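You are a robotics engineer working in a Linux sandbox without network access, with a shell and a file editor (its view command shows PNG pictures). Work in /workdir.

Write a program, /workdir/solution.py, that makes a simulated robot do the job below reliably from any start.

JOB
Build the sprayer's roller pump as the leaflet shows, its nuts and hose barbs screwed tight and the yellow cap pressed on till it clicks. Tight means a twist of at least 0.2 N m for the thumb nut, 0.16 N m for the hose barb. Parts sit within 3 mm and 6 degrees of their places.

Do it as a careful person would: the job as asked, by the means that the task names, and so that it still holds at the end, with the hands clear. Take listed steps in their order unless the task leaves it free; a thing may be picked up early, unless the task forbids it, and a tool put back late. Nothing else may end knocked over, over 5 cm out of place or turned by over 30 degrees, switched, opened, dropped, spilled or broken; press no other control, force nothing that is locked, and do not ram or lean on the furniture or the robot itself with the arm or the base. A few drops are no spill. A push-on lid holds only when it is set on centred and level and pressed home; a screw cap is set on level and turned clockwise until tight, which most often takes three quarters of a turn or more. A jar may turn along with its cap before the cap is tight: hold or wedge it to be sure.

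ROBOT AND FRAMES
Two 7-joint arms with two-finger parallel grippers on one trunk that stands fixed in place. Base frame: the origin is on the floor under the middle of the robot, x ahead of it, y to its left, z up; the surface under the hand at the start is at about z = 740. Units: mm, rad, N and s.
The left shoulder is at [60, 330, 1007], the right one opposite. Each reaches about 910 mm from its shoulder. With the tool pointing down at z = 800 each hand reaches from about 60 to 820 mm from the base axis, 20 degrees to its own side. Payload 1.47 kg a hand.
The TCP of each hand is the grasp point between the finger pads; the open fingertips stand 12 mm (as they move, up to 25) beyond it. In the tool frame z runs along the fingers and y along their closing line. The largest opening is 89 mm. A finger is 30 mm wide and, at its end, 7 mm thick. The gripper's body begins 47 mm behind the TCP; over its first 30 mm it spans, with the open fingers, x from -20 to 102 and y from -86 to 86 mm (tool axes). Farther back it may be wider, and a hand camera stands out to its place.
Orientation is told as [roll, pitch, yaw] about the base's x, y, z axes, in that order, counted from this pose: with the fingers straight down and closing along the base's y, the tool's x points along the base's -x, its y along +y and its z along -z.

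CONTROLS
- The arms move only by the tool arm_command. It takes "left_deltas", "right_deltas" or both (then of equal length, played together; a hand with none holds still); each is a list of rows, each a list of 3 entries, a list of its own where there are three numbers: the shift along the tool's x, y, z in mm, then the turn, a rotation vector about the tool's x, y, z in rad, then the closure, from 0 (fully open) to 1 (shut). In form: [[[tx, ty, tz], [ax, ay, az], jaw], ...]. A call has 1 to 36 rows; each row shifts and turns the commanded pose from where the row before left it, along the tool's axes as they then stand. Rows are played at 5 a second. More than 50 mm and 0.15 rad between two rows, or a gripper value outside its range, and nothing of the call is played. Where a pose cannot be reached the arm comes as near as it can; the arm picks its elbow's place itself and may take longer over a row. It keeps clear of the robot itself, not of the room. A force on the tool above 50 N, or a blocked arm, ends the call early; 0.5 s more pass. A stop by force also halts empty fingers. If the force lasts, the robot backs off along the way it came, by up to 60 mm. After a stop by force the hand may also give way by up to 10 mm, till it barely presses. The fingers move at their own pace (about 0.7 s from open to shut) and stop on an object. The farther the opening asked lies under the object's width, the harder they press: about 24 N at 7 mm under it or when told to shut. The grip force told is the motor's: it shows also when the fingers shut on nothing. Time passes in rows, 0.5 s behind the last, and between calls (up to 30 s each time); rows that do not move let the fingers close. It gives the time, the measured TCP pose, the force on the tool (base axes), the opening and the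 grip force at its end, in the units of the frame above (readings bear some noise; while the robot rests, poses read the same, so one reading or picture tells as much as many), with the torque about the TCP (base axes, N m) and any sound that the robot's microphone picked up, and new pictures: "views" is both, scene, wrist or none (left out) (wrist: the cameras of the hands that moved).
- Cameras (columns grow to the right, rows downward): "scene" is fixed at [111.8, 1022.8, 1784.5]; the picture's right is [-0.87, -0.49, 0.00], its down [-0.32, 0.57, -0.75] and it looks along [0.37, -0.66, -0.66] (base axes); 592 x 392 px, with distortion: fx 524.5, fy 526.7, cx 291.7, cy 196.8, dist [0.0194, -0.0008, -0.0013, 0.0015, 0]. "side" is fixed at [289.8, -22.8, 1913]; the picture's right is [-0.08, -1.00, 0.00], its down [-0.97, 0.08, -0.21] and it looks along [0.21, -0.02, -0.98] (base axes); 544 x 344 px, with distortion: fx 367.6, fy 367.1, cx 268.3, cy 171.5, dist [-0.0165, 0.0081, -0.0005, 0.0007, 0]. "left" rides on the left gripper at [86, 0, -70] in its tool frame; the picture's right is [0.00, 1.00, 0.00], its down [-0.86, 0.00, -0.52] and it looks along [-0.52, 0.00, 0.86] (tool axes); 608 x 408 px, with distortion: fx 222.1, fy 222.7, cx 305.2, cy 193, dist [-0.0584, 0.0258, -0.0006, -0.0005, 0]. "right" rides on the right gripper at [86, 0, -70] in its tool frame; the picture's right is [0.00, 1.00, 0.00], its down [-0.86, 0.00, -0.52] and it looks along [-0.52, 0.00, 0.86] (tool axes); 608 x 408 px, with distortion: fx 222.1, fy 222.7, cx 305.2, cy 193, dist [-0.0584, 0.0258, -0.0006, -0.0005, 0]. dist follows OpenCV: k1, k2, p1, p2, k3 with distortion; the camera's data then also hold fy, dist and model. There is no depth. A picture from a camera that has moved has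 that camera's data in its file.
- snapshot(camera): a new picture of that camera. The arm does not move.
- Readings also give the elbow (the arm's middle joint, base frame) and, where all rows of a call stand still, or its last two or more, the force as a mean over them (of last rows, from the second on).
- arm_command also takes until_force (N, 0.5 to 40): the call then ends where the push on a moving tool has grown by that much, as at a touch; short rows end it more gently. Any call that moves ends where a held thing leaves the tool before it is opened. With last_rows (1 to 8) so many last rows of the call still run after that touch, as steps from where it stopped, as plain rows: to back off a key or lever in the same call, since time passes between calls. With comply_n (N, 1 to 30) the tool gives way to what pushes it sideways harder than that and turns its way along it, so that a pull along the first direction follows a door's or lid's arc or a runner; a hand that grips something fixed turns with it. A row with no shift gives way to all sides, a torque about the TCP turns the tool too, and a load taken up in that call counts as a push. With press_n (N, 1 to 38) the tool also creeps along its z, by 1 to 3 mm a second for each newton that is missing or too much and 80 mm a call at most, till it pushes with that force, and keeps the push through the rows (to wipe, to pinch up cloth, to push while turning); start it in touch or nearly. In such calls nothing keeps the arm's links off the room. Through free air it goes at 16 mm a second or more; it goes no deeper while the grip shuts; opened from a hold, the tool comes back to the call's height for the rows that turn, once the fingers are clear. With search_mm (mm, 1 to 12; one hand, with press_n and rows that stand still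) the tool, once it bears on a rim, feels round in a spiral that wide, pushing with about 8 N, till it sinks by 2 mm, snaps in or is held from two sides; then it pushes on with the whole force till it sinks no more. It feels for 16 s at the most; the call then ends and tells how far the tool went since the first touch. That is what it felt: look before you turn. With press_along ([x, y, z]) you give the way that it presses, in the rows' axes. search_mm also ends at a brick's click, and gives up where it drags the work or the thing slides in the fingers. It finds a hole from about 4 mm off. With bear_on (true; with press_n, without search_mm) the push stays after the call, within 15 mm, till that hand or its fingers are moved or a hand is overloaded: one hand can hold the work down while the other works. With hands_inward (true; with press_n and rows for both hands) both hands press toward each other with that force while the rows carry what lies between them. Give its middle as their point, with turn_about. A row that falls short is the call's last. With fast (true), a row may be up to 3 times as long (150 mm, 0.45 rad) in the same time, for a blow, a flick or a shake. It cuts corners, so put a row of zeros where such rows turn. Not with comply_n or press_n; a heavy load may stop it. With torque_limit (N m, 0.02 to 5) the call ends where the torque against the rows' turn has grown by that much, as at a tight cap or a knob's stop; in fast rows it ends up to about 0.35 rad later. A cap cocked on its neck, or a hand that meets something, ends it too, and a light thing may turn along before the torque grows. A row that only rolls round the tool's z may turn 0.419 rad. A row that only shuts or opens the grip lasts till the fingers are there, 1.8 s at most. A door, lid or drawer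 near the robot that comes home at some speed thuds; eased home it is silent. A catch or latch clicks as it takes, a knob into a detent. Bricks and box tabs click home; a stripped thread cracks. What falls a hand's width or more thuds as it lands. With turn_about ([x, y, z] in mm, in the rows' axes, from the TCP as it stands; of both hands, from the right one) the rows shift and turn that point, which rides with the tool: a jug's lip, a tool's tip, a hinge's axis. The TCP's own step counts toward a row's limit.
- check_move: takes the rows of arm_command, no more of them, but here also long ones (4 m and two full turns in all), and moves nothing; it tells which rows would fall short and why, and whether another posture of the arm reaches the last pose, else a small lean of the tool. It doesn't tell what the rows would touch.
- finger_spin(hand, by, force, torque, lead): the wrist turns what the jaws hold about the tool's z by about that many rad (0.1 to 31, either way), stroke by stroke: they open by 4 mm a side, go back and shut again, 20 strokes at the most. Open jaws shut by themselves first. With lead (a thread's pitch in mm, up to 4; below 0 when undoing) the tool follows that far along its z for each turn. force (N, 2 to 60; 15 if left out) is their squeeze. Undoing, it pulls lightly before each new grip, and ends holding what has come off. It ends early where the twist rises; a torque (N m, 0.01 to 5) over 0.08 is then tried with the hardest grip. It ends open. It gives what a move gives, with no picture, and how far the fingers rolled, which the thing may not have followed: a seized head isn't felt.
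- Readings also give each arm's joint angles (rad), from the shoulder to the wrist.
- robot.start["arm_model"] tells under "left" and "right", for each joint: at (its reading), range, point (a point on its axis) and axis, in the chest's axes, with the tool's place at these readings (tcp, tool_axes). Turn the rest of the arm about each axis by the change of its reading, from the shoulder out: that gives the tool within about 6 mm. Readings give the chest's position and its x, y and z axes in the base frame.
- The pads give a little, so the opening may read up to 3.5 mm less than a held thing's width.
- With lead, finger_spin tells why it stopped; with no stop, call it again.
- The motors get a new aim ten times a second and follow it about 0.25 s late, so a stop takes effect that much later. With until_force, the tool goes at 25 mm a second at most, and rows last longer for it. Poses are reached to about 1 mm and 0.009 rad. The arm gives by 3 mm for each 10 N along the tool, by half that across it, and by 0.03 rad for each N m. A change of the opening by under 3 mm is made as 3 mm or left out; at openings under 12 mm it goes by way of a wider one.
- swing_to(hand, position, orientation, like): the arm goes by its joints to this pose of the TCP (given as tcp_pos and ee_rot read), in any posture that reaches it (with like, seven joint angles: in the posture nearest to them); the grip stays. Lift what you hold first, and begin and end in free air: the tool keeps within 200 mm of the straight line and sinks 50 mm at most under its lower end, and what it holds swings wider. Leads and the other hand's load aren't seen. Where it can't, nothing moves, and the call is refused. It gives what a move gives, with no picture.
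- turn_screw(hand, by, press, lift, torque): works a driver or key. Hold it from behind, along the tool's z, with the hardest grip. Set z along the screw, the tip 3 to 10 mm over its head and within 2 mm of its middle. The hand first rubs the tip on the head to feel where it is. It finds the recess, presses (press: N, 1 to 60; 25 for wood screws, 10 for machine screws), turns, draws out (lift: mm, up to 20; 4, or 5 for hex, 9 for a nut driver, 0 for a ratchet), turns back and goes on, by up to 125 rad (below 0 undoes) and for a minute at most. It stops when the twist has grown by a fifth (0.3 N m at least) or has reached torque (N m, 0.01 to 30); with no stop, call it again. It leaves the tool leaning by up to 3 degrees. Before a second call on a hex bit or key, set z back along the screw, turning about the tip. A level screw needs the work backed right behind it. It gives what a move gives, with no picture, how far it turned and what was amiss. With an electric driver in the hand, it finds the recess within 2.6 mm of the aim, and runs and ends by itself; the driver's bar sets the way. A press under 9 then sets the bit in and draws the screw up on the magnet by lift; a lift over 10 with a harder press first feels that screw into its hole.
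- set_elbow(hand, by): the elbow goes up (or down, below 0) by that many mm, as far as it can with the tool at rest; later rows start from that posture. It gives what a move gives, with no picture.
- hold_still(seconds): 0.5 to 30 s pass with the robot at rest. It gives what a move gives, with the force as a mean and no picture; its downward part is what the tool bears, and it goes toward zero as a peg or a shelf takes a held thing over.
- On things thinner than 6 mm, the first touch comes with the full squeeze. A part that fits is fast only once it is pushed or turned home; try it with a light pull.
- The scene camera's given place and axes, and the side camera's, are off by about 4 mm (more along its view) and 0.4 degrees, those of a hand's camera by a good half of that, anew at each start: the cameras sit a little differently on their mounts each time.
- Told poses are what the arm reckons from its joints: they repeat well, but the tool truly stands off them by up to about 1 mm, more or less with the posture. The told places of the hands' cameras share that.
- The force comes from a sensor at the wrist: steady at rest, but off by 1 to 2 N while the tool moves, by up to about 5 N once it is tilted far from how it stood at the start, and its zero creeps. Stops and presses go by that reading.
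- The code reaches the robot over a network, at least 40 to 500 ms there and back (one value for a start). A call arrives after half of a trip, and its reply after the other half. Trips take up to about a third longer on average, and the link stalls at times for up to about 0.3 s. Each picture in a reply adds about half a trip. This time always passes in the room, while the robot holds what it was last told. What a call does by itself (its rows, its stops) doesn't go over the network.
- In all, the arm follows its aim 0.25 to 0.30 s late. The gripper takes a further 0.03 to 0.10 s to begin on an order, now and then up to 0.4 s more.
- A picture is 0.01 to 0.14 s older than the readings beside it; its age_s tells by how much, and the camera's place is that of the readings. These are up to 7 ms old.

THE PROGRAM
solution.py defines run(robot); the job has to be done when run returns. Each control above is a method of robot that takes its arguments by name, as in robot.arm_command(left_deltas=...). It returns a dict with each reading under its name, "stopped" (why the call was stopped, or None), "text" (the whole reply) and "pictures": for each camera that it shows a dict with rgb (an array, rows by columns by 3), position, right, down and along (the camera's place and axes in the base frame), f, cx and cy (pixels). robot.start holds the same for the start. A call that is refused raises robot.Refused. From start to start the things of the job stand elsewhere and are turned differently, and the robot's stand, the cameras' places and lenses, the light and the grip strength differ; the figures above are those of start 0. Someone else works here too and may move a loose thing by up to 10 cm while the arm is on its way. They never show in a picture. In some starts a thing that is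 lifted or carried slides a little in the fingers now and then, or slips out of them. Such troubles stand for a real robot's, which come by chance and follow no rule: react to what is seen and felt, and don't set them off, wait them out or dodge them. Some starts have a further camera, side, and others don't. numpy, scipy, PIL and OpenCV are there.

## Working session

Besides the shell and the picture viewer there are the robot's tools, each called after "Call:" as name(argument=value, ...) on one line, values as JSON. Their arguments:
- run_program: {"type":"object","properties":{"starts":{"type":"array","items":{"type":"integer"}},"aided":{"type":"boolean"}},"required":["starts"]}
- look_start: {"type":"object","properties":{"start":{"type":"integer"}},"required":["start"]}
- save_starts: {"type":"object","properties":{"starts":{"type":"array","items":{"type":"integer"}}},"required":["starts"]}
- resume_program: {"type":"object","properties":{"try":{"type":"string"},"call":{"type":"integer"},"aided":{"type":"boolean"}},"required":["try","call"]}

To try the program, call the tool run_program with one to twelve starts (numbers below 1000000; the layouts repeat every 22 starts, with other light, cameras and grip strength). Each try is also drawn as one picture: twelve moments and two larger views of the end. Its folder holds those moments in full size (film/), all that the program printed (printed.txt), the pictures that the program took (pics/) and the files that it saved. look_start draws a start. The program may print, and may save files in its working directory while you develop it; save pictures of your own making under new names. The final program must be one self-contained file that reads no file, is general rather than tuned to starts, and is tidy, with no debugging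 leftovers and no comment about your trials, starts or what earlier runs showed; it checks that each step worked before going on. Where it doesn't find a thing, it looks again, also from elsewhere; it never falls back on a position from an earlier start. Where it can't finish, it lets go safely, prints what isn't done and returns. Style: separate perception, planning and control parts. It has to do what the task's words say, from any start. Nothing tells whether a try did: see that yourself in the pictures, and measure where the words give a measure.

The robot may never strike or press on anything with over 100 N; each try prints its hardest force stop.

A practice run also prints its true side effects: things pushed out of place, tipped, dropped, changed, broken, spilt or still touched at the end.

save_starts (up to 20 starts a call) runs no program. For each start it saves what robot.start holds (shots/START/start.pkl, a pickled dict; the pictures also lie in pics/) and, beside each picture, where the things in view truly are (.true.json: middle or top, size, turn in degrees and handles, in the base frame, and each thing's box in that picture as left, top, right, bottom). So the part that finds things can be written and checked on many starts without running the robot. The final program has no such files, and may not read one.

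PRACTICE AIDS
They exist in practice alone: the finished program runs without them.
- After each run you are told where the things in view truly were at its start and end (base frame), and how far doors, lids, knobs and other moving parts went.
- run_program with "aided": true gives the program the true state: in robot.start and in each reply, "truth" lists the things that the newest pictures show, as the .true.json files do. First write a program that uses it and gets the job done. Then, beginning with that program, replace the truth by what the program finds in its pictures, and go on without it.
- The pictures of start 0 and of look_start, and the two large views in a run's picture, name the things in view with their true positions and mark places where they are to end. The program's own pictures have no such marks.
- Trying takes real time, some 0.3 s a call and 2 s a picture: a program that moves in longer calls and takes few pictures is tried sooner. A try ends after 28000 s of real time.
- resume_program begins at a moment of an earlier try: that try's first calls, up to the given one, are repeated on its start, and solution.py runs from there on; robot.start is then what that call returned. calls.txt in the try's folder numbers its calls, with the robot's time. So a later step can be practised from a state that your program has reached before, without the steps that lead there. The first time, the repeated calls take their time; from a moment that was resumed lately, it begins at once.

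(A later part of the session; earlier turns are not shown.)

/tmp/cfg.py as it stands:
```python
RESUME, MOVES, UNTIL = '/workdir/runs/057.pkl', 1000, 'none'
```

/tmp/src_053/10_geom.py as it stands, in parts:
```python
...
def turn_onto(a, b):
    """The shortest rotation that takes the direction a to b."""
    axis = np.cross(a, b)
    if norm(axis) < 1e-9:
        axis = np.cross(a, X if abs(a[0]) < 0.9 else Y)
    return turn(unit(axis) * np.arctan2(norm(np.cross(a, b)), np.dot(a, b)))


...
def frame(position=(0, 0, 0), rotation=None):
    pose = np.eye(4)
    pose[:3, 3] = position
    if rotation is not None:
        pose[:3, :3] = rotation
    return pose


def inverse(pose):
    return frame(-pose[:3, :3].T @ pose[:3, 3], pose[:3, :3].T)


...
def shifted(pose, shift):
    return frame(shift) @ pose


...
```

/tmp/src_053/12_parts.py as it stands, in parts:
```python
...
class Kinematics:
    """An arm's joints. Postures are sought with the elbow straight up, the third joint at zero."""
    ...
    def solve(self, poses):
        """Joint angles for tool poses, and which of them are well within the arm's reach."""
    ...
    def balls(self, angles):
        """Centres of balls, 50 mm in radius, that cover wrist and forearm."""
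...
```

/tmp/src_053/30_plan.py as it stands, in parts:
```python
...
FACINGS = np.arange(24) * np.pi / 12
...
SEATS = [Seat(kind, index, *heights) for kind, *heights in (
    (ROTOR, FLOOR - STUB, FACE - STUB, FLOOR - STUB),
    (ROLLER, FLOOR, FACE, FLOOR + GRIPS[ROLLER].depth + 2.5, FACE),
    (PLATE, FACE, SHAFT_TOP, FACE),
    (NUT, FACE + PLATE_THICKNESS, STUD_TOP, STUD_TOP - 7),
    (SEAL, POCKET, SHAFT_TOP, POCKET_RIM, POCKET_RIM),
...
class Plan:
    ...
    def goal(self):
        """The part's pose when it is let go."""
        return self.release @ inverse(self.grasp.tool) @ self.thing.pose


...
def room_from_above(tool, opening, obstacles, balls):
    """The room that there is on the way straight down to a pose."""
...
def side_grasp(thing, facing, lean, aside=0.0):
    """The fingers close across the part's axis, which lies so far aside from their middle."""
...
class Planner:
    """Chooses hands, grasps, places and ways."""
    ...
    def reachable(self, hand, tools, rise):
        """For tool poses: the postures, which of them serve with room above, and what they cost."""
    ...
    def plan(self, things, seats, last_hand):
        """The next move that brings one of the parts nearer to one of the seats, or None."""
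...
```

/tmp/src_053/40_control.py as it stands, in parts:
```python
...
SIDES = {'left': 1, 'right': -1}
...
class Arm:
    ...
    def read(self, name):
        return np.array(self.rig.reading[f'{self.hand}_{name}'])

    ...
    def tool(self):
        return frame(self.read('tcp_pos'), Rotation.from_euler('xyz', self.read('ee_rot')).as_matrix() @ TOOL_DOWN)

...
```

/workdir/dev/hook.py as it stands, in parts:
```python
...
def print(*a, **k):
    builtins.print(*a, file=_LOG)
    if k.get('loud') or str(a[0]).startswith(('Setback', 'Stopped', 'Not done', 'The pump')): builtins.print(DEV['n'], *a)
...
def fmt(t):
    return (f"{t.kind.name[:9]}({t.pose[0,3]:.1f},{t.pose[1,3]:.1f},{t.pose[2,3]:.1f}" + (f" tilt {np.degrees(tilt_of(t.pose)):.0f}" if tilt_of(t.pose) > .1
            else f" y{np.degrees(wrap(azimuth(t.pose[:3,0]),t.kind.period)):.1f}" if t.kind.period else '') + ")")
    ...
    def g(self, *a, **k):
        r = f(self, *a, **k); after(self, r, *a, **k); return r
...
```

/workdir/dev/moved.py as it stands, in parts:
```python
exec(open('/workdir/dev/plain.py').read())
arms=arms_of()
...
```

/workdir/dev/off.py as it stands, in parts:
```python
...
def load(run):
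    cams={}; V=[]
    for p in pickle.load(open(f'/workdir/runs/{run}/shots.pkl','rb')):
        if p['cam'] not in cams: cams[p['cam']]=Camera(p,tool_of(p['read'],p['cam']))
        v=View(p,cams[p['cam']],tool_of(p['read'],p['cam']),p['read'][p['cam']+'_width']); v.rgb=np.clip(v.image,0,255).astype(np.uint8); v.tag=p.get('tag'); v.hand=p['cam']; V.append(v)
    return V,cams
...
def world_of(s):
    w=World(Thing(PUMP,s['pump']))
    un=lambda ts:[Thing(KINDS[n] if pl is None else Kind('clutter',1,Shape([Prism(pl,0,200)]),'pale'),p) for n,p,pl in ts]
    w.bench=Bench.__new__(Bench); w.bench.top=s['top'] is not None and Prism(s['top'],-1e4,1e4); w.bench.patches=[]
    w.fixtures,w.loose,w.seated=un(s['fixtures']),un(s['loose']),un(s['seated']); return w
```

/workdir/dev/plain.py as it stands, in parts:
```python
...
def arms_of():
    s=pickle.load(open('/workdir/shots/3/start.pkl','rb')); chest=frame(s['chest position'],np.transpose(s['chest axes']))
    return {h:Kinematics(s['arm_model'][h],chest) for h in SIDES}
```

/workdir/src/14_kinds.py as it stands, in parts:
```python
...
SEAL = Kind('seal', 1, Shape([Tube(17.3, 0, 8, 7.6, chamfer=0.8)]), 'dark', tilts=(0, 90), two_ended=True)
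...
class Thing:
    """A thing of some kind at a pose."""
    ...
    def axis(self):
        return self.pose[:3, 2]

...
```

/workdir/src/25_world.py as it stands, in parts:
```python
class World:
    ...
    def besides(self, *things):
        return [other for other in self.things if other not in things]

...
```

```bash
cd /workdir; sed -n 60,144p src/12_parts.py; cat src/45_hands.py; cat dev/ed.py
```

```text
        spacing = 5 if index < 4 else 9
        counts = [int(np.ceil(norm(c[k] - c[0]) / spacing)) + 1 for k in (1, 3, 4)]
        grid = np.stack(np.meshgrid(*[np.linspace(0, 1, n) for n in counts]), -1).reshape(-1, 3)
        u, v, w = grid[((grid == 0) | (grid == 1)).any(axis=1)].T[..., None]
        flat = (1 - v) * ((1 - u) * c[0] + u * c[1]) + v * ((1 - u) * c[3] + u * c[2])
        skins.append(apply(GRIPPER_IN_TOOL, flat + w * (c[4] - c[0])))
    return np.vstack(skins[:4]), np.vstack(skins[4:])


class Kinematics:
    """An arm's joints. Postures are sought with the elbow straight up, the third joint at zero."""

    FREE = [0, 1, 3, 4, 5, 6]
    LEAST_BEND = 0.6
    WRIST_GAP = 225.0

    def __init__(self, model, chest):
        self.home = np.array(model['at'])
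        self.limits = np.array(model['range'])
        self.points = apply(chest, model['point'])
        self.axes = unit(model['axis']) @ chest[:3, :3].T
        self.tool = chest @ frame(model['tcp'], Rotation.from_matrix(np.transpose(model['tool_axes'])).as_matrix())
        self.shoulder = self.points[0]

    def forward(self, angles):
        """Tool poses, joint points and joint axes for rows of joint angles."""
        count = len(angles)
        chain = np.tile(np.eye(4), (count, 1, 1))
        points, axes = np.zeros((count, 7, 3)), np.zeros((count, 7, 3))
        for i, (point, axis) in enumerate(zip(self.points, self.axes)):
            points[:, i] = chain[:, :3, :3] @ point + chain[:, :3, 3]
            axes[:, i] = chain[:, :3, :3] @ axis
            link = np.tile(np.eye(4), (count, 1, 1))
            link[:, :3, :3] = Rotation.from_rotvec(np.outer(angles[:, i] - self.home[i], axis)).as_matrix()
            link[:, :3, 3] = point - link[:, :3, :3] @ point
            chain = chain @ link
        return chain @ self.tool, points, axes

    def solve(self, poses):
        """Joint angles for tool poses, and which of them are well within the arm's reach."""
        poses = np.asarray(poses).reshape(-1, 4, 4)
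        out = poses[:, :3, 3] - 200 * poses[:, :3, 2] - self.shoulder
        bearing = np.arctan2(out[:, 1], out[:, 0])
        angles = np.tile([0, 0.3, 0, 1.8, 0, 1.0, 0], (len(poses), 1))
        angles[:, 0] = bearing * np.sign(self.axes[0, 2])
        tools, _, axes = self.forward(angles)
        across = np.cross(tools[:, :3, 1], poses[:, :3, 1])
        angles[:, 6] = np.arctan2(np.sum(across * axes[:, 6], 1), np.sum(tools[:, :3, 1] * poses[:, :3, 1], 1))
        for _ in range(25):
            tools, points, axes = self.forward(angles)
            spin = Rotation.from_matrix(poses[:, :3, :3] @ tools[:, :3, :3].transpose(0, 2, 1)).as_rotvec()
            error = np.hstack([(poses[:, :3, 3] - tools[:, :3, 3]) / 300, spin])
            if norm(error).max() < 1e-3:
                break
            lever = np.cross(axes, tools[:, None, :3, 3] - points) / 300
            effect = np.concatenate([lever, axes], axis=2)[:, self.FREE]
            step = np.linalg.solve(effect @ effect.transpose(0, 2, 1) + 5e-4 * np.eye(6), effect @ error[..., None])
            angles[:, self.FREE] += step[..., 0] / np.maximum(1, abs(step).max(axis=1) / 0.4)
        angles[:, 6] = wrap(angles[:, 6])
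        within = ((angles > self.limits[:, 0] + 0.15) & (angles < self.limits[:, 1] - 0.15)).all(axis=1)
        at_ease = (angles[:, 3] > self.LEAST_BEND) & (angles[:, 5] > -0.4)
        return angles, within & at_ease & (norm(error) < 4e-3) & self.clear_of_robot(points[:, 5])

    def clear_of_robot(self, wrists):
        """Which places of the wrist keep it away from the trunk and from the other arm's shoulder."""
        return np.all([norm(wrists[:, :2] - post) > self.WRIST_GAP for post in (0, self.shoulder[:2] * [1, -1])], 0)

    def reaches(self, pose):
        return bool(self.solve(pose)[1].all())

    def within_reach(self, pose):
        """The pose, moved toward or away from the shoulder as far as it takes for the arm to reach it."""
        inward = unit((self.shoulder - pose[:3, 3]) * [1, 1, 0])
        steps = sorted(range(-100, 400, 10), key=abs)
        poses = [pose] if self.reaches(pose) else [shifted(pose, step * inward) for step in steps]
        return poses[int(self.solve(poses)[1].argmax())]

    def balls(self, angles):
        """Centres of balls, 50 mm in radius, that cover wrist and forearm."""
        tools, points, axes = self.forward(np.atleast_2d(angles))
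        elbow, wrist = points[:, 3], points[:, 5]
        neck = [tools[:, :3, 3] - back * tools[:, :3, 2] for back in (175, 210, 245)]
        forearm = [wrist + share * (elbow - wrist) + side * 45 * axes[:, 5]
                   for share in (0, 0.2, 0.4, 0.7) for side in (-1, 1)]
        return np.stack(neck + forearm + [(neck[2] + wrist) / 2], axis=1)


@dataclass
class Hold:
    """A part in the fingers: its pose in the tool frame, its width between them, and where the tool took it."""
    thing: Thing
    in_tool: np.ndarray
    width: float
    taken_at: np.ndarray

    def follow(self, tool):
        self.thing.pose = tool @ self.in_tool
        return self.thing

    def tool_for(self, pose):
        return pose @ inverse(self.in_tool)

    def seen(self, view, others, across, along, pitch):
        """The part as a view shows it, given how far it may have slid and tipped; and the share of edges borne out."""
        thing, axes = Thing(self.thing.kind, view.tool @ self.in_tool), block_diag(*[view.tool[:3, :3]] * 2)
        spread = axes @ np.diag([across, 0.3, along, 0.005, pitch, 0.03]) ** 2 @ axes.T
        return thing, fit([thing], spread, [view], others)


class Hands:
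    """Moves the arms about the bench, one at work and the other parked, and takes and leaves parts."""

    def __init__(self, rig, world, planner):
        self.rig, self.world, self.planner = rig, world, planner
        self.arm, self.hold = rig.arms['left'], None

    def park(self):
        side = SIDES[self.arm.hand]
        self.travel(tool_pose([330, side * 480, 1020], np.pi + side * (np.pi / 2 + 0.5)))

    def use(self, hand):
        if self.arm.hand != hand:
            self.park()
            self.arm = self.rig.arms[hand]
        return self.arm

    def travel(self, goal):
        """Takes the tool to a pose, or as near as it reaches, over everything in between."""
        arm = self.arm
        goal = arm.kinematics.within_reach(goal)
        load = apply(self.hold.in_tool, self.hold.thing.kind.shape.corners) if self.hold else None
        first, *poses = self.planner.way(arm.hand, arm.tool, arm.read('joint angles'), goal, arm.width, load)
        if norm(first[:3, 3] - arm.tool[:3, 3]) > 1:
            arm.move(first)
        for pose in poses:
            arm.swing(pose)
        if norm(goal[:3, 3] - arm.tool[:3, 3]) > 2:
            arm.move(goal)
        self.check_grip()

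    def check_grip(self):
        if self.hold and not self.arm.holds(self.hold.width):
            raise Setback(f'the {self.hold.thing.kind.name} has left the fingers')

    def check_hold(self, view):
        """Corrects the held part's place in the fingers from a view. It may have slid or, if heavy, tipped a little."""
        hold = self.hold
        self.check_grip()
        thing, edges = hold.seen(view, self.world.things, 3.0, 5.0, 0.1)
        middle = apply(hold.in_tool, thing.kind.shape.middle)
        shift, sight = apply(inverse(view.tool), thing.middle) - middle, middle - CAMERA_IN_TOOL
        slide = shift[2] - shift[0] * sight[2] / sight[0]
        pitch = offset(hold.in_tool, inverse(view.tool) @ thing.pose)[1][1]
        if thing.kind.shape.reach > 50 and abs(pitch) > 0.025 and edges > 0.5:
            hold.in_tool = inverse(view.tool) @ thing.pose
        elif edges < 0.35 or abs(pitch) > 0.2 or abs(slide) > max(4.0, GRIPS[thing.kind].depth / 2):
            raise Setback(f'the {thing.kind.name} has shifted in the fingers')
        elif slide > 2:
            hold.in_tool = shifted(hold.in_tool, slide * Z)
        hold.in_tool = inverse(view.tool) @ hold.seen(view, self.world.things, 1.0, 0.2, 0.005)[0].pose

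    def pick(self, plan):
        """Takes a part up. Returns False, without touching it, if it turns out to rest otherwise than planned for."""
        arm, thing, grasp = self.use(plan.hand), plan.thing, plan.grasp
        from_middle, hover = grasp.tool[:3, 3] - thing.middle, shifted(grasp.tool, 60 * grasp.way_up)
        self.travel(self.planner.lookout(arm.hand, thing, hover))
        arm.open_to(grasp.opening)
        facing = thing.axis
        if not self.world.confirm(thing, [arm.look()]):
            self.world.loose.remove(thing)
            raise Setback(f'the {thing.kind.name} is not where it was')
        if abs(facing[2] - thing.axis[2]) > 0.2 or facing @ thing.axis < 0:
            return False
        swivel = turn_onto(facing, thing.axis) if abs(facing[2]) < 0.95 else np.eye(3)
        goal = frame(thing.middle + swivel @ from_middle, swivel @ grasp.tool[:3, :3])
        if norm(offset(arm.tool, hover)[1]) > 0.1 or arm.tool[2, 3] > hover[2, 3] + 10:
            self.travel(shifted(goal, 60 * grasp.way_up))
        tips = apply(goal, gripper_skin(round(grasp.opening))[0])[:, 2].min()
        arm.move(shifted(goal, (thing.corners[:, 2].max() + 8 - tips) * grasp.way_up))
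        if arm.feel(goal, step=5) > 2:
            self.world.loose.remove(thing)
            raise Setback(f'the fingers touched something by the {thing.kind.name}')
        arm.grip(grasp.width)
        self.world.loose.remove(thing)
        if not grasp.width - 4.5 < arm.width < grasp.span + 2:
            arm.open_to(grasp.opening)
            raise Setback(f'the fingers missed the {thing.kind.name}')
        closing = arm.tool[:3, 1]
        centred = shifted(thing.pose, closing * (closing @ (arm.tool[:3, 3] - thing.middle)))
        self.hold = Hold(thing, inverse(arm.tool) @ centred, grasp.width if grasp.neat else arm.width + 1, arm.tool)
        arm.rise(30, 10)
        self.check_grip()
        return True

    def set_down(self, release):
        """Sets the held part on the table, with the tool at release or where the part touches before."""
        arm, hold = self.arm, self.hold
        self.travel(shifted(release, 55 * Z))
        short = arm.feel(shifted(release, -3 * Z), 3, 2.5)
        self.check_grip()
        if short > 18:
            raise Setback(f'something is in the way of the {hold.thing.kind.name}')
        self.let_go(6)
        hold.thing.rest_at(release @ hold.in_tool)
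        self.world.loose.append(hold.thing)
        arm.rise(50)

    def let_go(self, gap):
        self.arm.open_to(self.hold.width + 2 * gap)
        self.hold = None

    def withdraw(self, put_back):
        """After a setback: goes up out of whatever the tool is in; what it still holds is set down, or put back."""
        arm = self.arm
        if self.hold and not arm.holds(self.hold.width):
            self.let_go(3.5)
        if not self.hold and arm.width > arm.opening + 4:
            arm.open_to(arm.width + 7)
        if arm.tip_height < TABLE + SHAFT_TOP:
            arm.rise(55, 8)
        if self.hold:
            grasp = Grasp(arm.tool, self.hold.width, self.hold.width)
            plan = None if put_back else self.planner.put_away(arm.hand, self.hold.follow(arm.tool), grasp)
            if plan:
                self.planner.shun(plan)
            self.set_down(plan.release if plan else self.hold.taken_at)

    def stand_clear(self):
        """Sets down what is still held right where it is, and parks."""
        arm = self.arm
        if self.hold:
            arm.feel(shifted(arm.tool, (TABLE - arm.tip_height) * Z))
            self.let_go(6)
            arm.rise(60)
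        self.park()
def sub(f,a,b,n=1):
    s=open(f).read(); assert s.count(a)>=1,(f,a); assert n!=1 or s.count(a)==1,(f,a,s.count(a)); open(f,'w').write(s.replace(a,b))
def between(f,a,b,new):
    s=open(f).read(); assert s.count(a)==1,(f,a,s.count(a)); i=s.index(a); j=s.index(b,i+len(a)) if b else len(s); open(f,'w').write(s[:i]+new+s[j:])
R='/workdir/'
G,S,K,V,W,P,C,H,J=[R+'src/'+n+'.py' for n in '10_geom 12_parts 14_kinds 20_view 25_world 30_plan 40_control 45_hands 50_job'.split()]; D=R+'dev/hook.py'
```

```bash
cd /workdir; cat > /tmp/p4.py <<'E'
exec(open('/workdir/dev/plain.py').read())
s=pickle.load(open('/workdir/runs/059_start3/state1026.pkl','rb'))
w=world_of(s); P=Planner(w,arms_of()); thing=[t for t in w.loose if t.kind is SEAL][0]
tipping = frame(rotation=turn_onto(np.sign(thing.axis[2]) * Z, thing.axis))
erect = Thing(thing.kind, inverse(tipping) @ thing.pose)
for slant in [(l,a) for l in (-0.5,-0.3,-0.15,0,0.1,0.15,0.2,0.3) for a in (-12,-9,0,9,12)]:
    G=[side_grasp(erect, f, *slant) for f in np.append(FACINGS, FACINGS + np.pi / 24)]
    G=[replace(g,tool=tipping@g.tool) for g in G if g]
    out=[]
    for hand in SIDES:
        if not G: continue
        ang,fine,strain=P.reachable(hand,[g.tool for g in G],40)
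        rooms=[room_from_above(g.tool,g.span+7,w.besides(thing),P.arms[hand].balls(a)[0]) for g,a,f in zip(G,ang,fine) if f]
        out.append((hand,int(fine.sum()),np.sort(rooms)[::-1][:3].round(1)))
    print(slant,out)
G=[side_grasp(erect, f, 0,-9) for f in FACINGS]; G=[replace(g,tool=tipping@g.tool) for g in G if g]
ang,fine,strain=P.reachable('left',[g.tool for g in G],40); print(ang.round(2)[:4]); print(P.arms['left'].limits)
E
python /tmp/p4.py
```

```text
(-0.5, -12) [('left', 13, array([-5.5, -6.5, -6.6])), ('right', 0, array([], dtype=float64))]
(-0.5, -9) [('left', 13, array([-5.9, -7. , -7.8])), ('right', 0, array([], dtype=float64))]
(-0.5, 0) [('left', 14, array([-6.8, -8.5, -8.7])), ('right', 3, array([-8.8, -8.8, -9.1]))]
(-0.5, 9) [('left', 15, array([-8.5, -8.9, -9. ])), ('right', 6, array([ -9.5, -10.4, -10.6]))]
(-0.5, 12) [('left', 15, array([-7.8, -8.5, -8.7])), ('right', 7, array([-9.1, -9.2, -9.5]))]
(-0.3, -12) [('left', 0, array([], dtype=float64)), ('right', 0, array([], dtype=float64))]
(-0.3, -9) [('left', 0, array([], dtype=float64)), ('right', 0, array([], dtype=float64))]
(-0.3, 0) [('left', 4, array([-3.8, -8.2, -9.5])), ('right', 0, array([], dtype=float64))]
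(-0.3, 9) [('left', 6, array([ -4.6, -10.9, -11.1])), ('right', 0, array([], dtype=float64))]
(-0.3, 12) [('left', 7, array([-4.7, -9. , -9.2])), ('right', 0, array([], dtype=float64))]
(-0.15, -12) [('left', 0, array([], dtype=float64)), ('right', 0, array([], dtype=float64))]
(-0.15, -9) [('left', 0, array([], dtype=float64)), ('right', 0, array([], dtype=float64))]
(-0.15, 0) [('left', 0, array([], dtype=float64)), ('right', 0, array([], dtype=float64))]
(-0.15, 9) [('left', 0, array([], dtype=float64)), ('right', 0, array([], dtype=float64))]
(-0.15, 12) [('left', 0, array([], dtype=float64)), ('right', 0, array([], dtype=float64))]
(0, -12) [('left', 0, array([], dtype=float64)), ('right', 0, array([], dtype=float64))]
(0, -9) [('left', 0, array([], dtype=float64)), ('right', 0, array([], dtype=float64))]
(0, 0) [('left', 0, array([], dtype=float64)), ('right', 0, array([], dtype=float64))]
(0, 9) [('left', 0, array([], dtype=float64)), ('right', 0, array([], dtype=float64))]
(0, 12) [('left', 0, array([], dtype=float64)), ('right', 0, array([], dtype=float64))]
(0.1, -12) [('left', 0, array([], dtype=float64)), ('right', 0, array([], dtype=float64))]
(0.1, -9) [('left', 0, array([], dtype=float64)), ('right', 0, array([], dtype=float64))]
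(0.1, 0) [('left', 0, array([], dtype=float64)), ('right', 0, array([], dtype=float64))]
(0.1, 9) [('left', 0, array([], dtype=float64)), ('right', 0, array([], dtype=float64))]
(0.1, 12) [('left', 0, array([], dtype=float64)), ('right', 0, array([], dtype=float64))]
(0.15, -12) [('left', 0, array([], dtype=float64)), ('right', 0, array([], dtype=float64))]
(0.15, -9) [('left', 0, array([], dtype=float64)), ('right', 0, array([], dtype=float64))]
(0.15, 0) [('left', 0, array([], dtype=float64)), ('right', 0, array([], dtype=float64))]
(0.15, 9) [('left', 0, array([], dtype=float64)), ('right', 0, array([], dtype=float64))]
(0.15, 12) [('left', 0, array([], dtype=float64)), ('right', 0, array([], dtype=float64))]
(0.2, -12) [('left', 0, array([], dtype=float64)), ('right', 0, array([], dtype=float64))]
(0.2, -9) [('left', 0, array([], dtype=float64)), ('right', 0, array([], dtype=float64))]
(0.2, 0) [('left', 0, array([], dtype=float64)), ('right', 0, array([], dtype=float64))]
(0.2, 9) [('left', 0, array([], dtype=float64)), ('right', 0, array([], dtype=float64))]
(0.2, 12) [('left', 0, array([], dtype=float64)), ('right', 0, array([], dtype=float64))]
(0.3, -12) [('left', 11, array([-4.9, -5. , -5.5])), ('right', 0, array([], dtype=float64))]
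(0.3, -9) [('left', 10, array([-2.5, -3.3, -3.8])), ('right', 0, array([], dtype=float64))]
(0.3, 0) [('left', 8, array([-2.8, -3.8, -4.3])), ('right', 0, array([], dtype=float64))]
(0.3, 9) [('left', 2, array([-10.9, -12.8])), ('right', 0, array([], dtype=float64))]
(0.3, 12) [('left', 0, array([], dtype=float64)), ('right', 0, array([], dtype=float64))]
[[0.35 1.25 0.   0.6  0.1  1.69 0.34]
 [0.35 1.25 0.   0.6  0.1  1.68 0.6 ]
 [0.35 1.25 0.   0.6  0.1  1.68 0.87]
 [0.35 1.25 0.   0.6  0.1  1.68 1.13]]
[[-3.05  3.05]
 [-2.02  2.06]
 [-3.05  3.05]
 [-0.05  3.16]
 [-3.05  3.05]
 [-1.66  3.11]
 [-3.05  3.05]]
```

```bash
cd /workdir; cat > /tmp/p5.py <<'E'
exec(open('/workdir/dev/plain.py').read())
import time
s=pickle.load(open('/workdir/runs/059_start3/state1026.pkl','rb'))
for lb in (0.45,0.35,0.25):
    Kinematics.LEAST_BEND=lb
    w=world_of(s); P=Planner(w,arms_of()); thing=[t for t in w.loose if t.kind is SEAL][0]
    t0=time.time(); p=P.plan([thing],[x for x in SEATS if x.kind is SEAL],'left')
    print(lb,time.time()-t0,p.hand,fmt(p.thing),p.seat,p.grasp.tool.round(2),p.grasp.opening,p.goal[:3,3].round(), P.arms[p.hand].solve([p.grasp.tool,shifted(p.grasp.tool,40*Z),shifted(p.grasp.tool,60*Z)])[0].round(2))
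E
python /tmp/p5.py; cat dev/x17.py; cat dev/mk.sh; cat dev/hook.py; ls runs | tail -30
```

```text
def run(robot):
    import glob
    try:
        t = robot.start['t']; p = np.array(robot.start['left_tcp_pos']); q = np.array(robot.start['right_tcp_pos'])
        best = None
        for f in glob.glob(RESUME[:-4] + '_start*/state*.pkl'):
            s = pickle.load(open(f, 'rb'))['start']; d = abs(s['t'] - t) + norm(p - s['left_tcp_pos']) + norm(q - s['right_tcp_pos'])
            if not best or d < best[0]: best = d, f
        print('The pump: resuming', best)
        b = restore(robot, best[1]); b.map_stale = True; b.build(); b.hands.stand_clear(); print('The pump: seats left', len(b.open_seats))
    except KeyboardInterrupt: pass
    except Exception: print(traceback.format_exc(), loud=True)
#!/bin/bash
# usage: mk.sh RESUME MOVES UNTIL [runfile]
cd /workdir; r=None; [ "$1" != "-" ] && r="'/workdir/runs/$1.pkl'"
echo "RESUME, MOVES, UNTIL = $r, $2, '$3'" > /tmp/cfg.py
dev/build.sh dev/hook.py /tmp/cfg.py ${4:-dev/run1.py}

import pickle, time, traceback, os, builtins
_LOG = open('log.txt', 'w', buffering=1)
def print(*a, **k):
    builtins.print(*a, file=_LOG)
    if k.get('loud') or str(a[0]).startswith(('Setback', 'Stopped', 'Not done', 'The pump')): builtins.print(DEV['n'], *a)
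np.set_printoptions(precision=2, suppress=True, linewidth=200)
PARTS = LARGE_PARTS + SMALL_PARTS
KINDS = {k.name: k for k in PARTS + (PUMP, ROLLER_RACK, ROTOR_BLOCK, TENT)}
NAMES = {'slotted rotor': ROTOR, 'pump roller': ROLLER, 'end plate': PLATE, 'shaft seal': SEAL, 'pump bearing': BEARING, 'thumb nut': NUT, 'hose barb': BARB, 'shaft cap': CAP}
DEV = dict(n=0, truth=[], cpu=time.process_time(), b=None)
def fmt(t):
    return (f"{t.kind.name[:9]}({t.pose[0,3]:.1f},{t.pose[1,3]:.1f},{t.pose[2,3]:.1f}" + (f" tilt {np.degrees(tilt_of(t.pose)):.0f}" if tilt_of(t.pose) > .1
            else f" y{np.degrees(wrap(azimuth(t.pose[:3,0]),t.kind.period)):.1f}" if t.kind.period else '') + ")")
def true_of(thing):
    c = [t for t in DEV['truth'] if NAMES.get(t['name']) is thing.kind]
    return min(c, key=lambda t: norm(thing.middle - t['centre']), default=None)
def note(tag, thing, *more):
    t = true_of(thing)
    print('   #', tag, fmt(thing), *[f'{m:.2f}' if isinstance(m, float) else m for m in more],
          *(['err', thing.middle - t['centre'], 'tilt', t['tilt'], 'yaw', t['yaw']] if t else []))
def pack(ts): return [(t.kind.name, t.pose, t.kind.shape.solids[0].plan if t.kind.name == 'clutter' else None) for t in ts]
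def state(b):
    w = b.world; h = b.hands.hold
    return dict(n=DEV['n'], start={k: v for k, v in b.rig.reading.items() if k not in ('pictures', 'truth')}, pump=w.pump.pose, top=w.bench.top.plan if w.bench else None,
        fixtures=pack(w.fixtures), loose=pack(w.loose), seated=pack(w.seated), seats=[SEATS.index(s) for s in b.open_seats], hand=b.hands.arm.hand,
        surveys=b.surveys, stale=b.map_stale, settled=b.rollers_settled, hold=h and (h.thing.kind.name, h.in_tool, h.width), shunned=b.planner.shunned,
        arms={h: (a.aim, a.opening, a.camera.mount, a.camera.gain) for h, a in b.rig.arms.items()})
_call = Rig.call
def call(self, control, **a):
    DEV['n'] += 1; cpu = time.process_time() - DEV['cpu']
    try: r = _call(self, control, **a)
    except Setback as e: print(DEV['n'], 'REFUSED', e, a); raise
    if 'truth' in r and r.get('pictures'):
        for t in r['truth']:
            old = DEV.setdefault('all', [])
            if DEV['n'] > 60 and not any(o['name'] == t['name'] and norm(np.subtract(o['centre'], t['centre'])) < 5 for o in old) and not (DEV['b'] and DEV['b'].hands.hold and NAMES[t['name']] is DEV['b'].hands.hold.thing.kind and norm(DEV['b'].hands.arm.tool[:3, 3] - t['centre']) < 70):
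                if not (DEV['b'] and any(norm(k.middle - t['centre']) < 8 for k in DEV['b'].world.things)): print('   # TRUE NEW', DEV['n'], t['name'], t['centre'], t['tilt'])
            old.append(t) if not any(o['name'] == t['name'] and norm(np.subtract(o['centre'], t['centre'])) < 5 for o in old) else None
        DEV['truth'] = r['truth']
    h = a.get('hand') or a.get('camera') or ('left' if 'left_deltas' in a else 'right'); arm = self.arms[h]
    if control == 'snapshot':
        p = dict(r['pictures'][h]); p.update(tag=DEV['n'], cam=h, truth=r.get('truth'), read={k: v for k, v in self.reading.items() if k not in ('pictures', 'text', 'truth', 'arm_model')})
        p['st'] = DEV['b'] and state(DEV['b']); p['png'] = cv2.imencode('.png', p.pop('rgb'))[1]
        pickle.dump(p, open(f"shot{DEV['n']}.pkl", 'wb'))
    else:
        opts = {k: v for k, v in a.items() if k not in ('hand', 'position', 'orientation', 'like', 'press_along') and 'deltas' not in k}
        extra = {k: (v.replace('the force on the tool changed by as much as was asked', 'touch').split('; the commanded')[0] if isinstance(v, str) else v) for k, v in r.items() if not k.startswith(('left_', 'right_', 'chest', 'left joints', 'right joints', 'stopped in')) and k not in ('text', 't', 'pictures', 'truth') and v}
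        print(DEV['n'], h[0], control[:5], len(a.get(h + '_deltas', [])) or '', opts or '', f"t{r['t']:.0f}", arm.read('tcp_pos'), 'F', arm.read('contact_force'), 'w', arm.width, 'g', arm.read('grasp_force'), 'tw %.2f' % arm.twist, extra or '', f'cpu{cpu:.1f}' if cpu > 1 else '')
    DEV['cpu'] = time.process_time()
    return r
Rig.call = call
def wrap_(cls, name, after):
    f = getattr(cls, name)
    def g(self, *a, **k):
        r = f(self, *a, **k); after(self, r, *a, **k); return r
    setattr(cls, name, g)
_advance = Builder.advance
def advance(b):
    DEV['b'] = b; pickle.dump(state(b), open(f"state{DEV['n']}.pkl", 'wb')); print('== state', DEV['n'], 'next', b.open_seats[0].kind.name, len(b.open_seats))
    if b.open_seats[0].kind.name == UNTIL or DEV.setdefault('moves', 0) >= MOVES: raise KeyboardInterrupt
    DEV['moves'] += 1
    _advance(b)
Builder.advance = advance
wrap_(World, 'map_bench', lambda w, r, v: print('   # map', [fmt(t) for t in w.things], 'lack', {k.name: w.lacking(k) for k in PARTS if w.lacking(k)}))
_fp = find_perched
def find_perched(*a):
    r = _fp(*a); note('perched', r[0], float(r[1])); return r
wrap_(World, 'locate_pump', lambda w, r, *a: note('pump', w.pump, r, *[fmt(t) for t in w.seated if t.kind in (ROTOR, PLATE)]))
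wrap_(Planner, 'plan', lambda P, r, *a: r and print('   # plan', r.hand, fmt(r.thing), 'lean %.0f face %.0f open %.0f/%.0f cost %.1f' % (np.degrees(np.arcsin(r.grasp.tool[2, 0])), np.degrees(azimuth(r.grasp.tool[:3, 0])), r.grasp.opening, r.grasp.width, r.cost), '->', r.seat.index if r.seat else r.release[:3, 3]))
def confirm(w, thing, views, _f=World.confirm):
    t = Thing(thing.kind, thing.pose); sc = fit([t], resting_spread(t, 3.0), views, w.besides(thing)); note(f"A {DEV['n']}", t, float(sc), 'moved', t.middle - thing.middle)
    return _f(w, thing, views)
World.confirm = confirm
wrap_(World, 'end_face_share', lambda w, r, thing, views: note('top', thing, float(r)))
def check_hold(H, view, _f=Hands.check_hold):
    th = Thing(H.hold.thing.kind, view.tool @ H.hold.in_tool); R = view.tool[:3, :3]; t = true_of(th); out = []
    for pr in ((1, .2, .005), (3, 5, .1)):
        s, e = H.hold.seen(view, H.world.things, *pr); out += ['|', (s.middle - th.middle) @ R, np.degrees(turn_of(s.pose[:3, :3] @ th.pose[:3, :3].T) @ R).round(1), '%.2f' % e]
    print('   # held', DEV['n'], th.kind.name[:5], *out, *(['true', (t['centre'] - th.middle) @ R, 'tilt', t['tilt']] if t else []))
    return _f(H, view)
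Hands.check_hold = check_hold
def _touch(arm, r, distance, force):
    b = DEV['b']
    if not b.hands.hold and force == PUSH: print('   # touch', b.open_seats[0].kind.name, '%.1f' % (arm.tip_height - b.world.pump.pose[2, 3] - b.open_seats[0].top))
wrap_(Arm, 'press', _touch)
def restore(robot, fn):
    s = pickle.load(open(fn, 'rb')); DEV['n'] = s['n']
    for k, v in s['start'].items(): robot.start.setdefault(k, v)
    robot.start['pictures'] = {h: dict(position=Z, right=X, down=Y, along=Z) for h in ('left', 'right')}
    b = Builder(Rig(robot), Thing(PUMP, s['pump'])); w = b.world
    un = lambda ts: [Thing(KINDS[n] if pl is None else Kind('clutter', 1, Shape([Prism(pl, 0, 200)]), 'pale'), p) for n, p, pl in ts]
    w.bench = Bench.__new__(Bench); w.bench.top = Prism(s['top'], -1e4, 1e4)
    w.fixtures, w.loose, w.seated = un(s['fixtures']), un(s['loose']), un(s['seated'])
    b.open_seats = [SEATS[i] for i in s['seats']]; b.hands.arm = b.rig.arms[s['hand']]; b.surveys = s.get('surveys', 1); b.map_stale = s.get('stale', True); b.planner.shunned = s.get('shunned', []); b.rollers_settled = s.get('settled', False)
    for h, a in b.rig.arms.items(): a.aim, a.opening, a.camera.mount, a.camera.gain = s['arms'][h]
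    return b
def _rollers(w, r, v):
    ro = [t for t in DEV['truth'] if t['name'] == 'slotted rotor']; f = lambda d: (int(round(np.degrees(azimuth(d)) / 45)) % 8, round(float(norm(d[:2])), 1))
    print('   # radii', [a for _, a in sorted(f(t.middle - w.rotor.middle) for t in w.seated if t.kind is ROLLER)], fmt(w.rotor),
          *([ro[0]['yaw'], [a for _, a in sorted(f(np.array(t['centre']) - ro[0]['centre']) for t in DEV['truth'] if t['name'] == 'pump roller')]] if ro else []))
wrap_(World, 'locate_rollers', _rollers)
053_start369
053_start370
053_start371
053_start372
053_start373
053_start374
053_start375
054_start369
055_start369
056_start376
056_start377
056_start378
056_start379
056_start380
056_start381
056_start382
056_start383
056_start384
056_start385
056_start386
056_start387
057_start0
057_start10
057_start3
057_start5
057_start6
057_start8
058_start5
059_start3
060_start10Traceback (most recent call last):
  File "/tmp/p5.py", line 8, in <module>
    print(lb,time.time()-t0,p.hand,fmt(p.thing),p.seat,p.grasp.tool.round(2),p.grasp.opening,p.goal[:3,3].round(), P.arms[p.hand].solve([p.grasp.tool,shifted(p.grasp.tool,40*Z),shifted(p.grasp.tool,60*Z)])[0].round(2))
                            ^^^^^^
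AttributeError: 'NoneType' object has no attribute 'hand'
```

```bash
cd /workdir; cat src/40_control.py; grep -v "^ *$" runs/059_start3/printed.txt | cut -c1-200 | tail -50
```

```text
# ======================================================================================================================
# Control
# ======================================================================================================================

SIDES = {'left': 1, 'right': -1}
WIDEST = 89.0
SQUEEZE = 8.0
CREEP = 3.2
GIVE = 0.6
WRIST_END = 2.75
STILL = (np.zeros(3), np.zeros(3))


class Setback(Exception):
    """A step did not work; the job may go on with another try."""


class Refusal(Setback):
    """The robot did not take a call, and nothing has moved."""


class Rig:
    """The robot, its two arms and its latest readings."""

    def __init__(self, robot):
        self.robot, self.reading, self.sounds = robot, robot.start, []
        chest = frame(robot.start['chest position'], np.transpose(robot.start['chest axes']))
        self.arms = {hand: Arm(self, hand, Kinematics(robot.start['arm_model'][hand], chest))
                     for hand in SIDES}

    def call(self, control, **arguments):
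        try:
            reply = getattr(self.robot, control)(**arguments)
        except self.robot.Refused as refusal:
            raise Refusal(f'{control} was refused: {refusal}') from None
        self.reading = {**self.reading, **reply}
        self.sounds += [reply['heard']] if reply.get('heard') else []
        return reply


class Arm:
    """An arm with its gripper and camera. aim is the commanded pose, from which the next rows count."""

    def __init__(self, rig, hand, kinematics):
        self.rig, self.hand, self.kinematics = rig, hand, kinematics
        self.camera = Camera(rig.reading['pictures'][hand], self.tool)
        self.aim, self.opening = self.tool, WIDEST

    def read(self, name):
        return np.array(self.rig.reading[f'{self.hand}_{name}'])

    @property
    def tool(self):
        return frame(self.read('tcp_pos'), Rotation.from_euler('xyz', self.read('ee_rot')).as_matrix() @ TOOL_DOWN)

    @property
    def width(self):
        return float(self.read('width'))

    @property
    def tip_height(self):
        return self.tool[2, 3] - fingertip(self.width)

    def view(self, reply):
        return View(reply['pictures'][self.hand], self.camera, self.tool, self.width)

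    def look(self):
        return self.view(self.rig.call('snapshot', camera=self.hand))

    def play(self, steps, **options):
        """Plays shifts and turns that are given in base axes. Returns the reply."""
        rows, aim = [], self.aim
        for shift, spin in steps:
            rows.append([(shift @ aim[:3, :3]).tolist(), (spin @ aim[:3, :3]).tolist(), 1 - self.opening / WIDEST])
            aim = shifted(turned(aim, spin), shift)
        reply = self.rig.call('arm_command', **{f'{self.hand}_deltas': rows}, **options)
        if reply['stopped']:
            aim = self.tool
        elif 'press_n' in options:
            aim = shifted(self.tool, -GIVE * options['press_n'] * Z)
        self.aim = aim
        return reply

    def correct_aim(self):
        """In free air the tool stands at its aim, but for a little scatter."""
        shift, spin = offset(self.aim, self.tool)
        share = 1.0 if norm(shift) > 1.4 or norm(spin) > 0.02 else 0.2
        self.aim = shifted(turned(self.aim, share * spin), share * shift)

    def head_for(self, goal, step, **options):
        """Moves the tool along a straight line. Returns the reply."""
        shift, spin = offset(self.aim, goal)
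        count = int(np.clip(np.ceil(max(norm(shift) / step, norm(spin) / 0.12)), 1, 35))
        return self.play([(shift / count, spin / count)] * count + [STILL], **options)

    def check_arrival(self, goal, reply):
        if reply['stopped'] or norm(goal[:3, 3] - self.tool[:3, 3]) > 8:
            raise Setback(f"the {self.hand} arm did not get there: {reply['stopped'] or 'it fell short'}")

    def move(self, goal, step=25.0):
        reply = self.head_for(goal, step)
        self.correct_aim()
        self.check_arrival(goal, reply)

    def rise(self, height, step=15.0):
        """Goes straight up by that much, or as far as the arm reaches."""
        goals = [shifted(self.tool, part * Z) for part in np.linspace(height, min(height, 10), 9)]
        fine = self.kinematics.solve(goals)[1]
        self.move(goals[int(fine.argmax()) if fine.any() else -1], step)

    def swing(self, goal, posture=None, halvings=2):
        """Goes to a pose by the joints.

        It goes by halves if the robot finds no way, and on a wide arc, where the robot might choose a way of its own.
        """
        posture = self.kinematics.solve(goal)[0][0] if posture is None else posture
        halfway = (self.read('joint angles') + posture) / 2
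        middle = self.kinematics.forward(halfway[None])[0][0]
        if not halvings or norm((middle - (self.tool + goal) / 2)[:3, 3]) < 100:
            try:
                return self.swing_directly(goal, posture)
            except Refusal:
                if not halvings:
                    raise
        self.swing(middle, halfway, halvings - 1)
        return self.swing(goal, posture, halvings - 1)

    def swing_directly(self, goal, posture):
        orientation = Rotation.from_matrix(goal[:3, :3] @ TOOL_DOWN).as_euler('xyz')
        reply = self.rig.call('swing_to', hand=self.hand, position=goal[:3, 3].tolist(),
                              orientation=orientation.tolist(), like=posture.tolist())
        if reply['stopped']:
            self.play([STILL] * 2)
        self.aim = self.tool if reply['stopped'] else goal
        self.check_arrival(goal, reply)

    def feel(self, goal, force=4.0, step=4.0):
        """Moves toward the goal until the tool touches something. Returns how far short of the goal it stopped."""
        way = unit(goal[:3, 3] - self.tool[:3, 3])
        self.head_for(goal, step, until_force=force)
        return float(way @ (goal[:3, 3] - self.tool[:3, 3]))

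    def bear_down(self, steps, force, **options):
        """Plays steps while the tool creeps straight down until it pushes with the force."""
        return self.play(steps, press_n=force, press_along=(-Z @ self.aim[:3, :3]).tolist(), **options)

    def press(self, distance, force):
        """Presses down, giving way sideways, for as long as it takes to go that far and bear on."""
        self.bear_down([STILL] * min(36, int(max(distance, 0) / CREEP) + 5), force, comply_n=1.5)

    def feel_round(self, force):
        """Seeks the hole on whose rim the held part bears."""
        self.bear_down([STILL] * 2, force, search_mm=4)

    def wiggle(self, force):
        """Turns a little to and fro while pressing on."""
        self.bear_down([(np.zeros(3), way * 0.015 * Z) for way in [1] * 4 + [-1] * 8 + [1] * 4], force, comply_n=1.5)

    def rake(self, drag, force):
        """Presses down and drags slowly sideways."""
        self.bear_down([STILL] * 6 + [(drag / 24, np.zeros(3))] * 24 + [STILL] * 3, force)

    def wring(self, drag, force):
        """Presses down, drags sideways, and twists to and fro there."""
        twists = [(np.zeros(3), way * 0.08 * Z) for way in (1, 1, -1, -1, -1, -1, 1, 1)]
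        self.bear_down([STILL] * 6, force)
        self.bear_down([(drag / 3, np.zeros(3))] * 3 + twists * 4, force)

    def open_to(self, opening):
        self.opening = float(np.clip(opening, 0, WIDEST))
        self.play([STILL])

    def grip(self, width):
        self.open_to(width - SQUEEZE)

    def holds(self, width):
        return -4.5 < self.width - width < 2

    def roll(self, angle, step=0.41, lead=0.0, **options):
        """Turns the tool about its z, clockwise if above 0, and follows a thread. Returns the reply."""
        count = int(np.clip(np.ceil(abs(angle) / step), 1, 36))
        spin = self.aim[:3, 2] * angle / count
        return self.play([(spin * lead / (2 * np.pi), spin)] * count, **options)

    def wrist_room(self, way):
        """How far the wrist lets the tool turn clockwise (way 1) or anticlockwise (way -1)."""
        sense = np.sign(self.kinematics.axes[6] @ self.kinematics.tool[:3, 2])
        return WRIST_END - way * sense * self.read('joint angles')[6]

    @property
    def twist(self):
        """The torque with which the tool turns something clockwise."""
        return float(-self.read('wrist_torque') @ self.tool[:3, 2])
0 The pump: resuming (np.float64(0.6414213562372848), '/workdir/runs/057_start3/state173.pkl')
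703 Setback: the right arm did not get there: stopped (right hand): the held thing left the tool; the commanded pose is now the measured one.
761 Setback: the right arm did not get there: stopped (right hand): the held thing left the tool; the commanded pose is now the measured one.
1026 Setback: there is no way to fetch the seal.
1068 Setback: there is no way to fetch the seal.
1110 Setback: there is no way to fetch the seal.
1152 Setback: there is no way to fetch the seal.
1194 Setback: there is no way to fetch the seal.
1237 Setback: there is no way to fetch the seal.
1279 Setback: there is no way to fetch the seal.
1321 Setback: there is no way to fetch the seal.
1323 The pump: seats left 5
```

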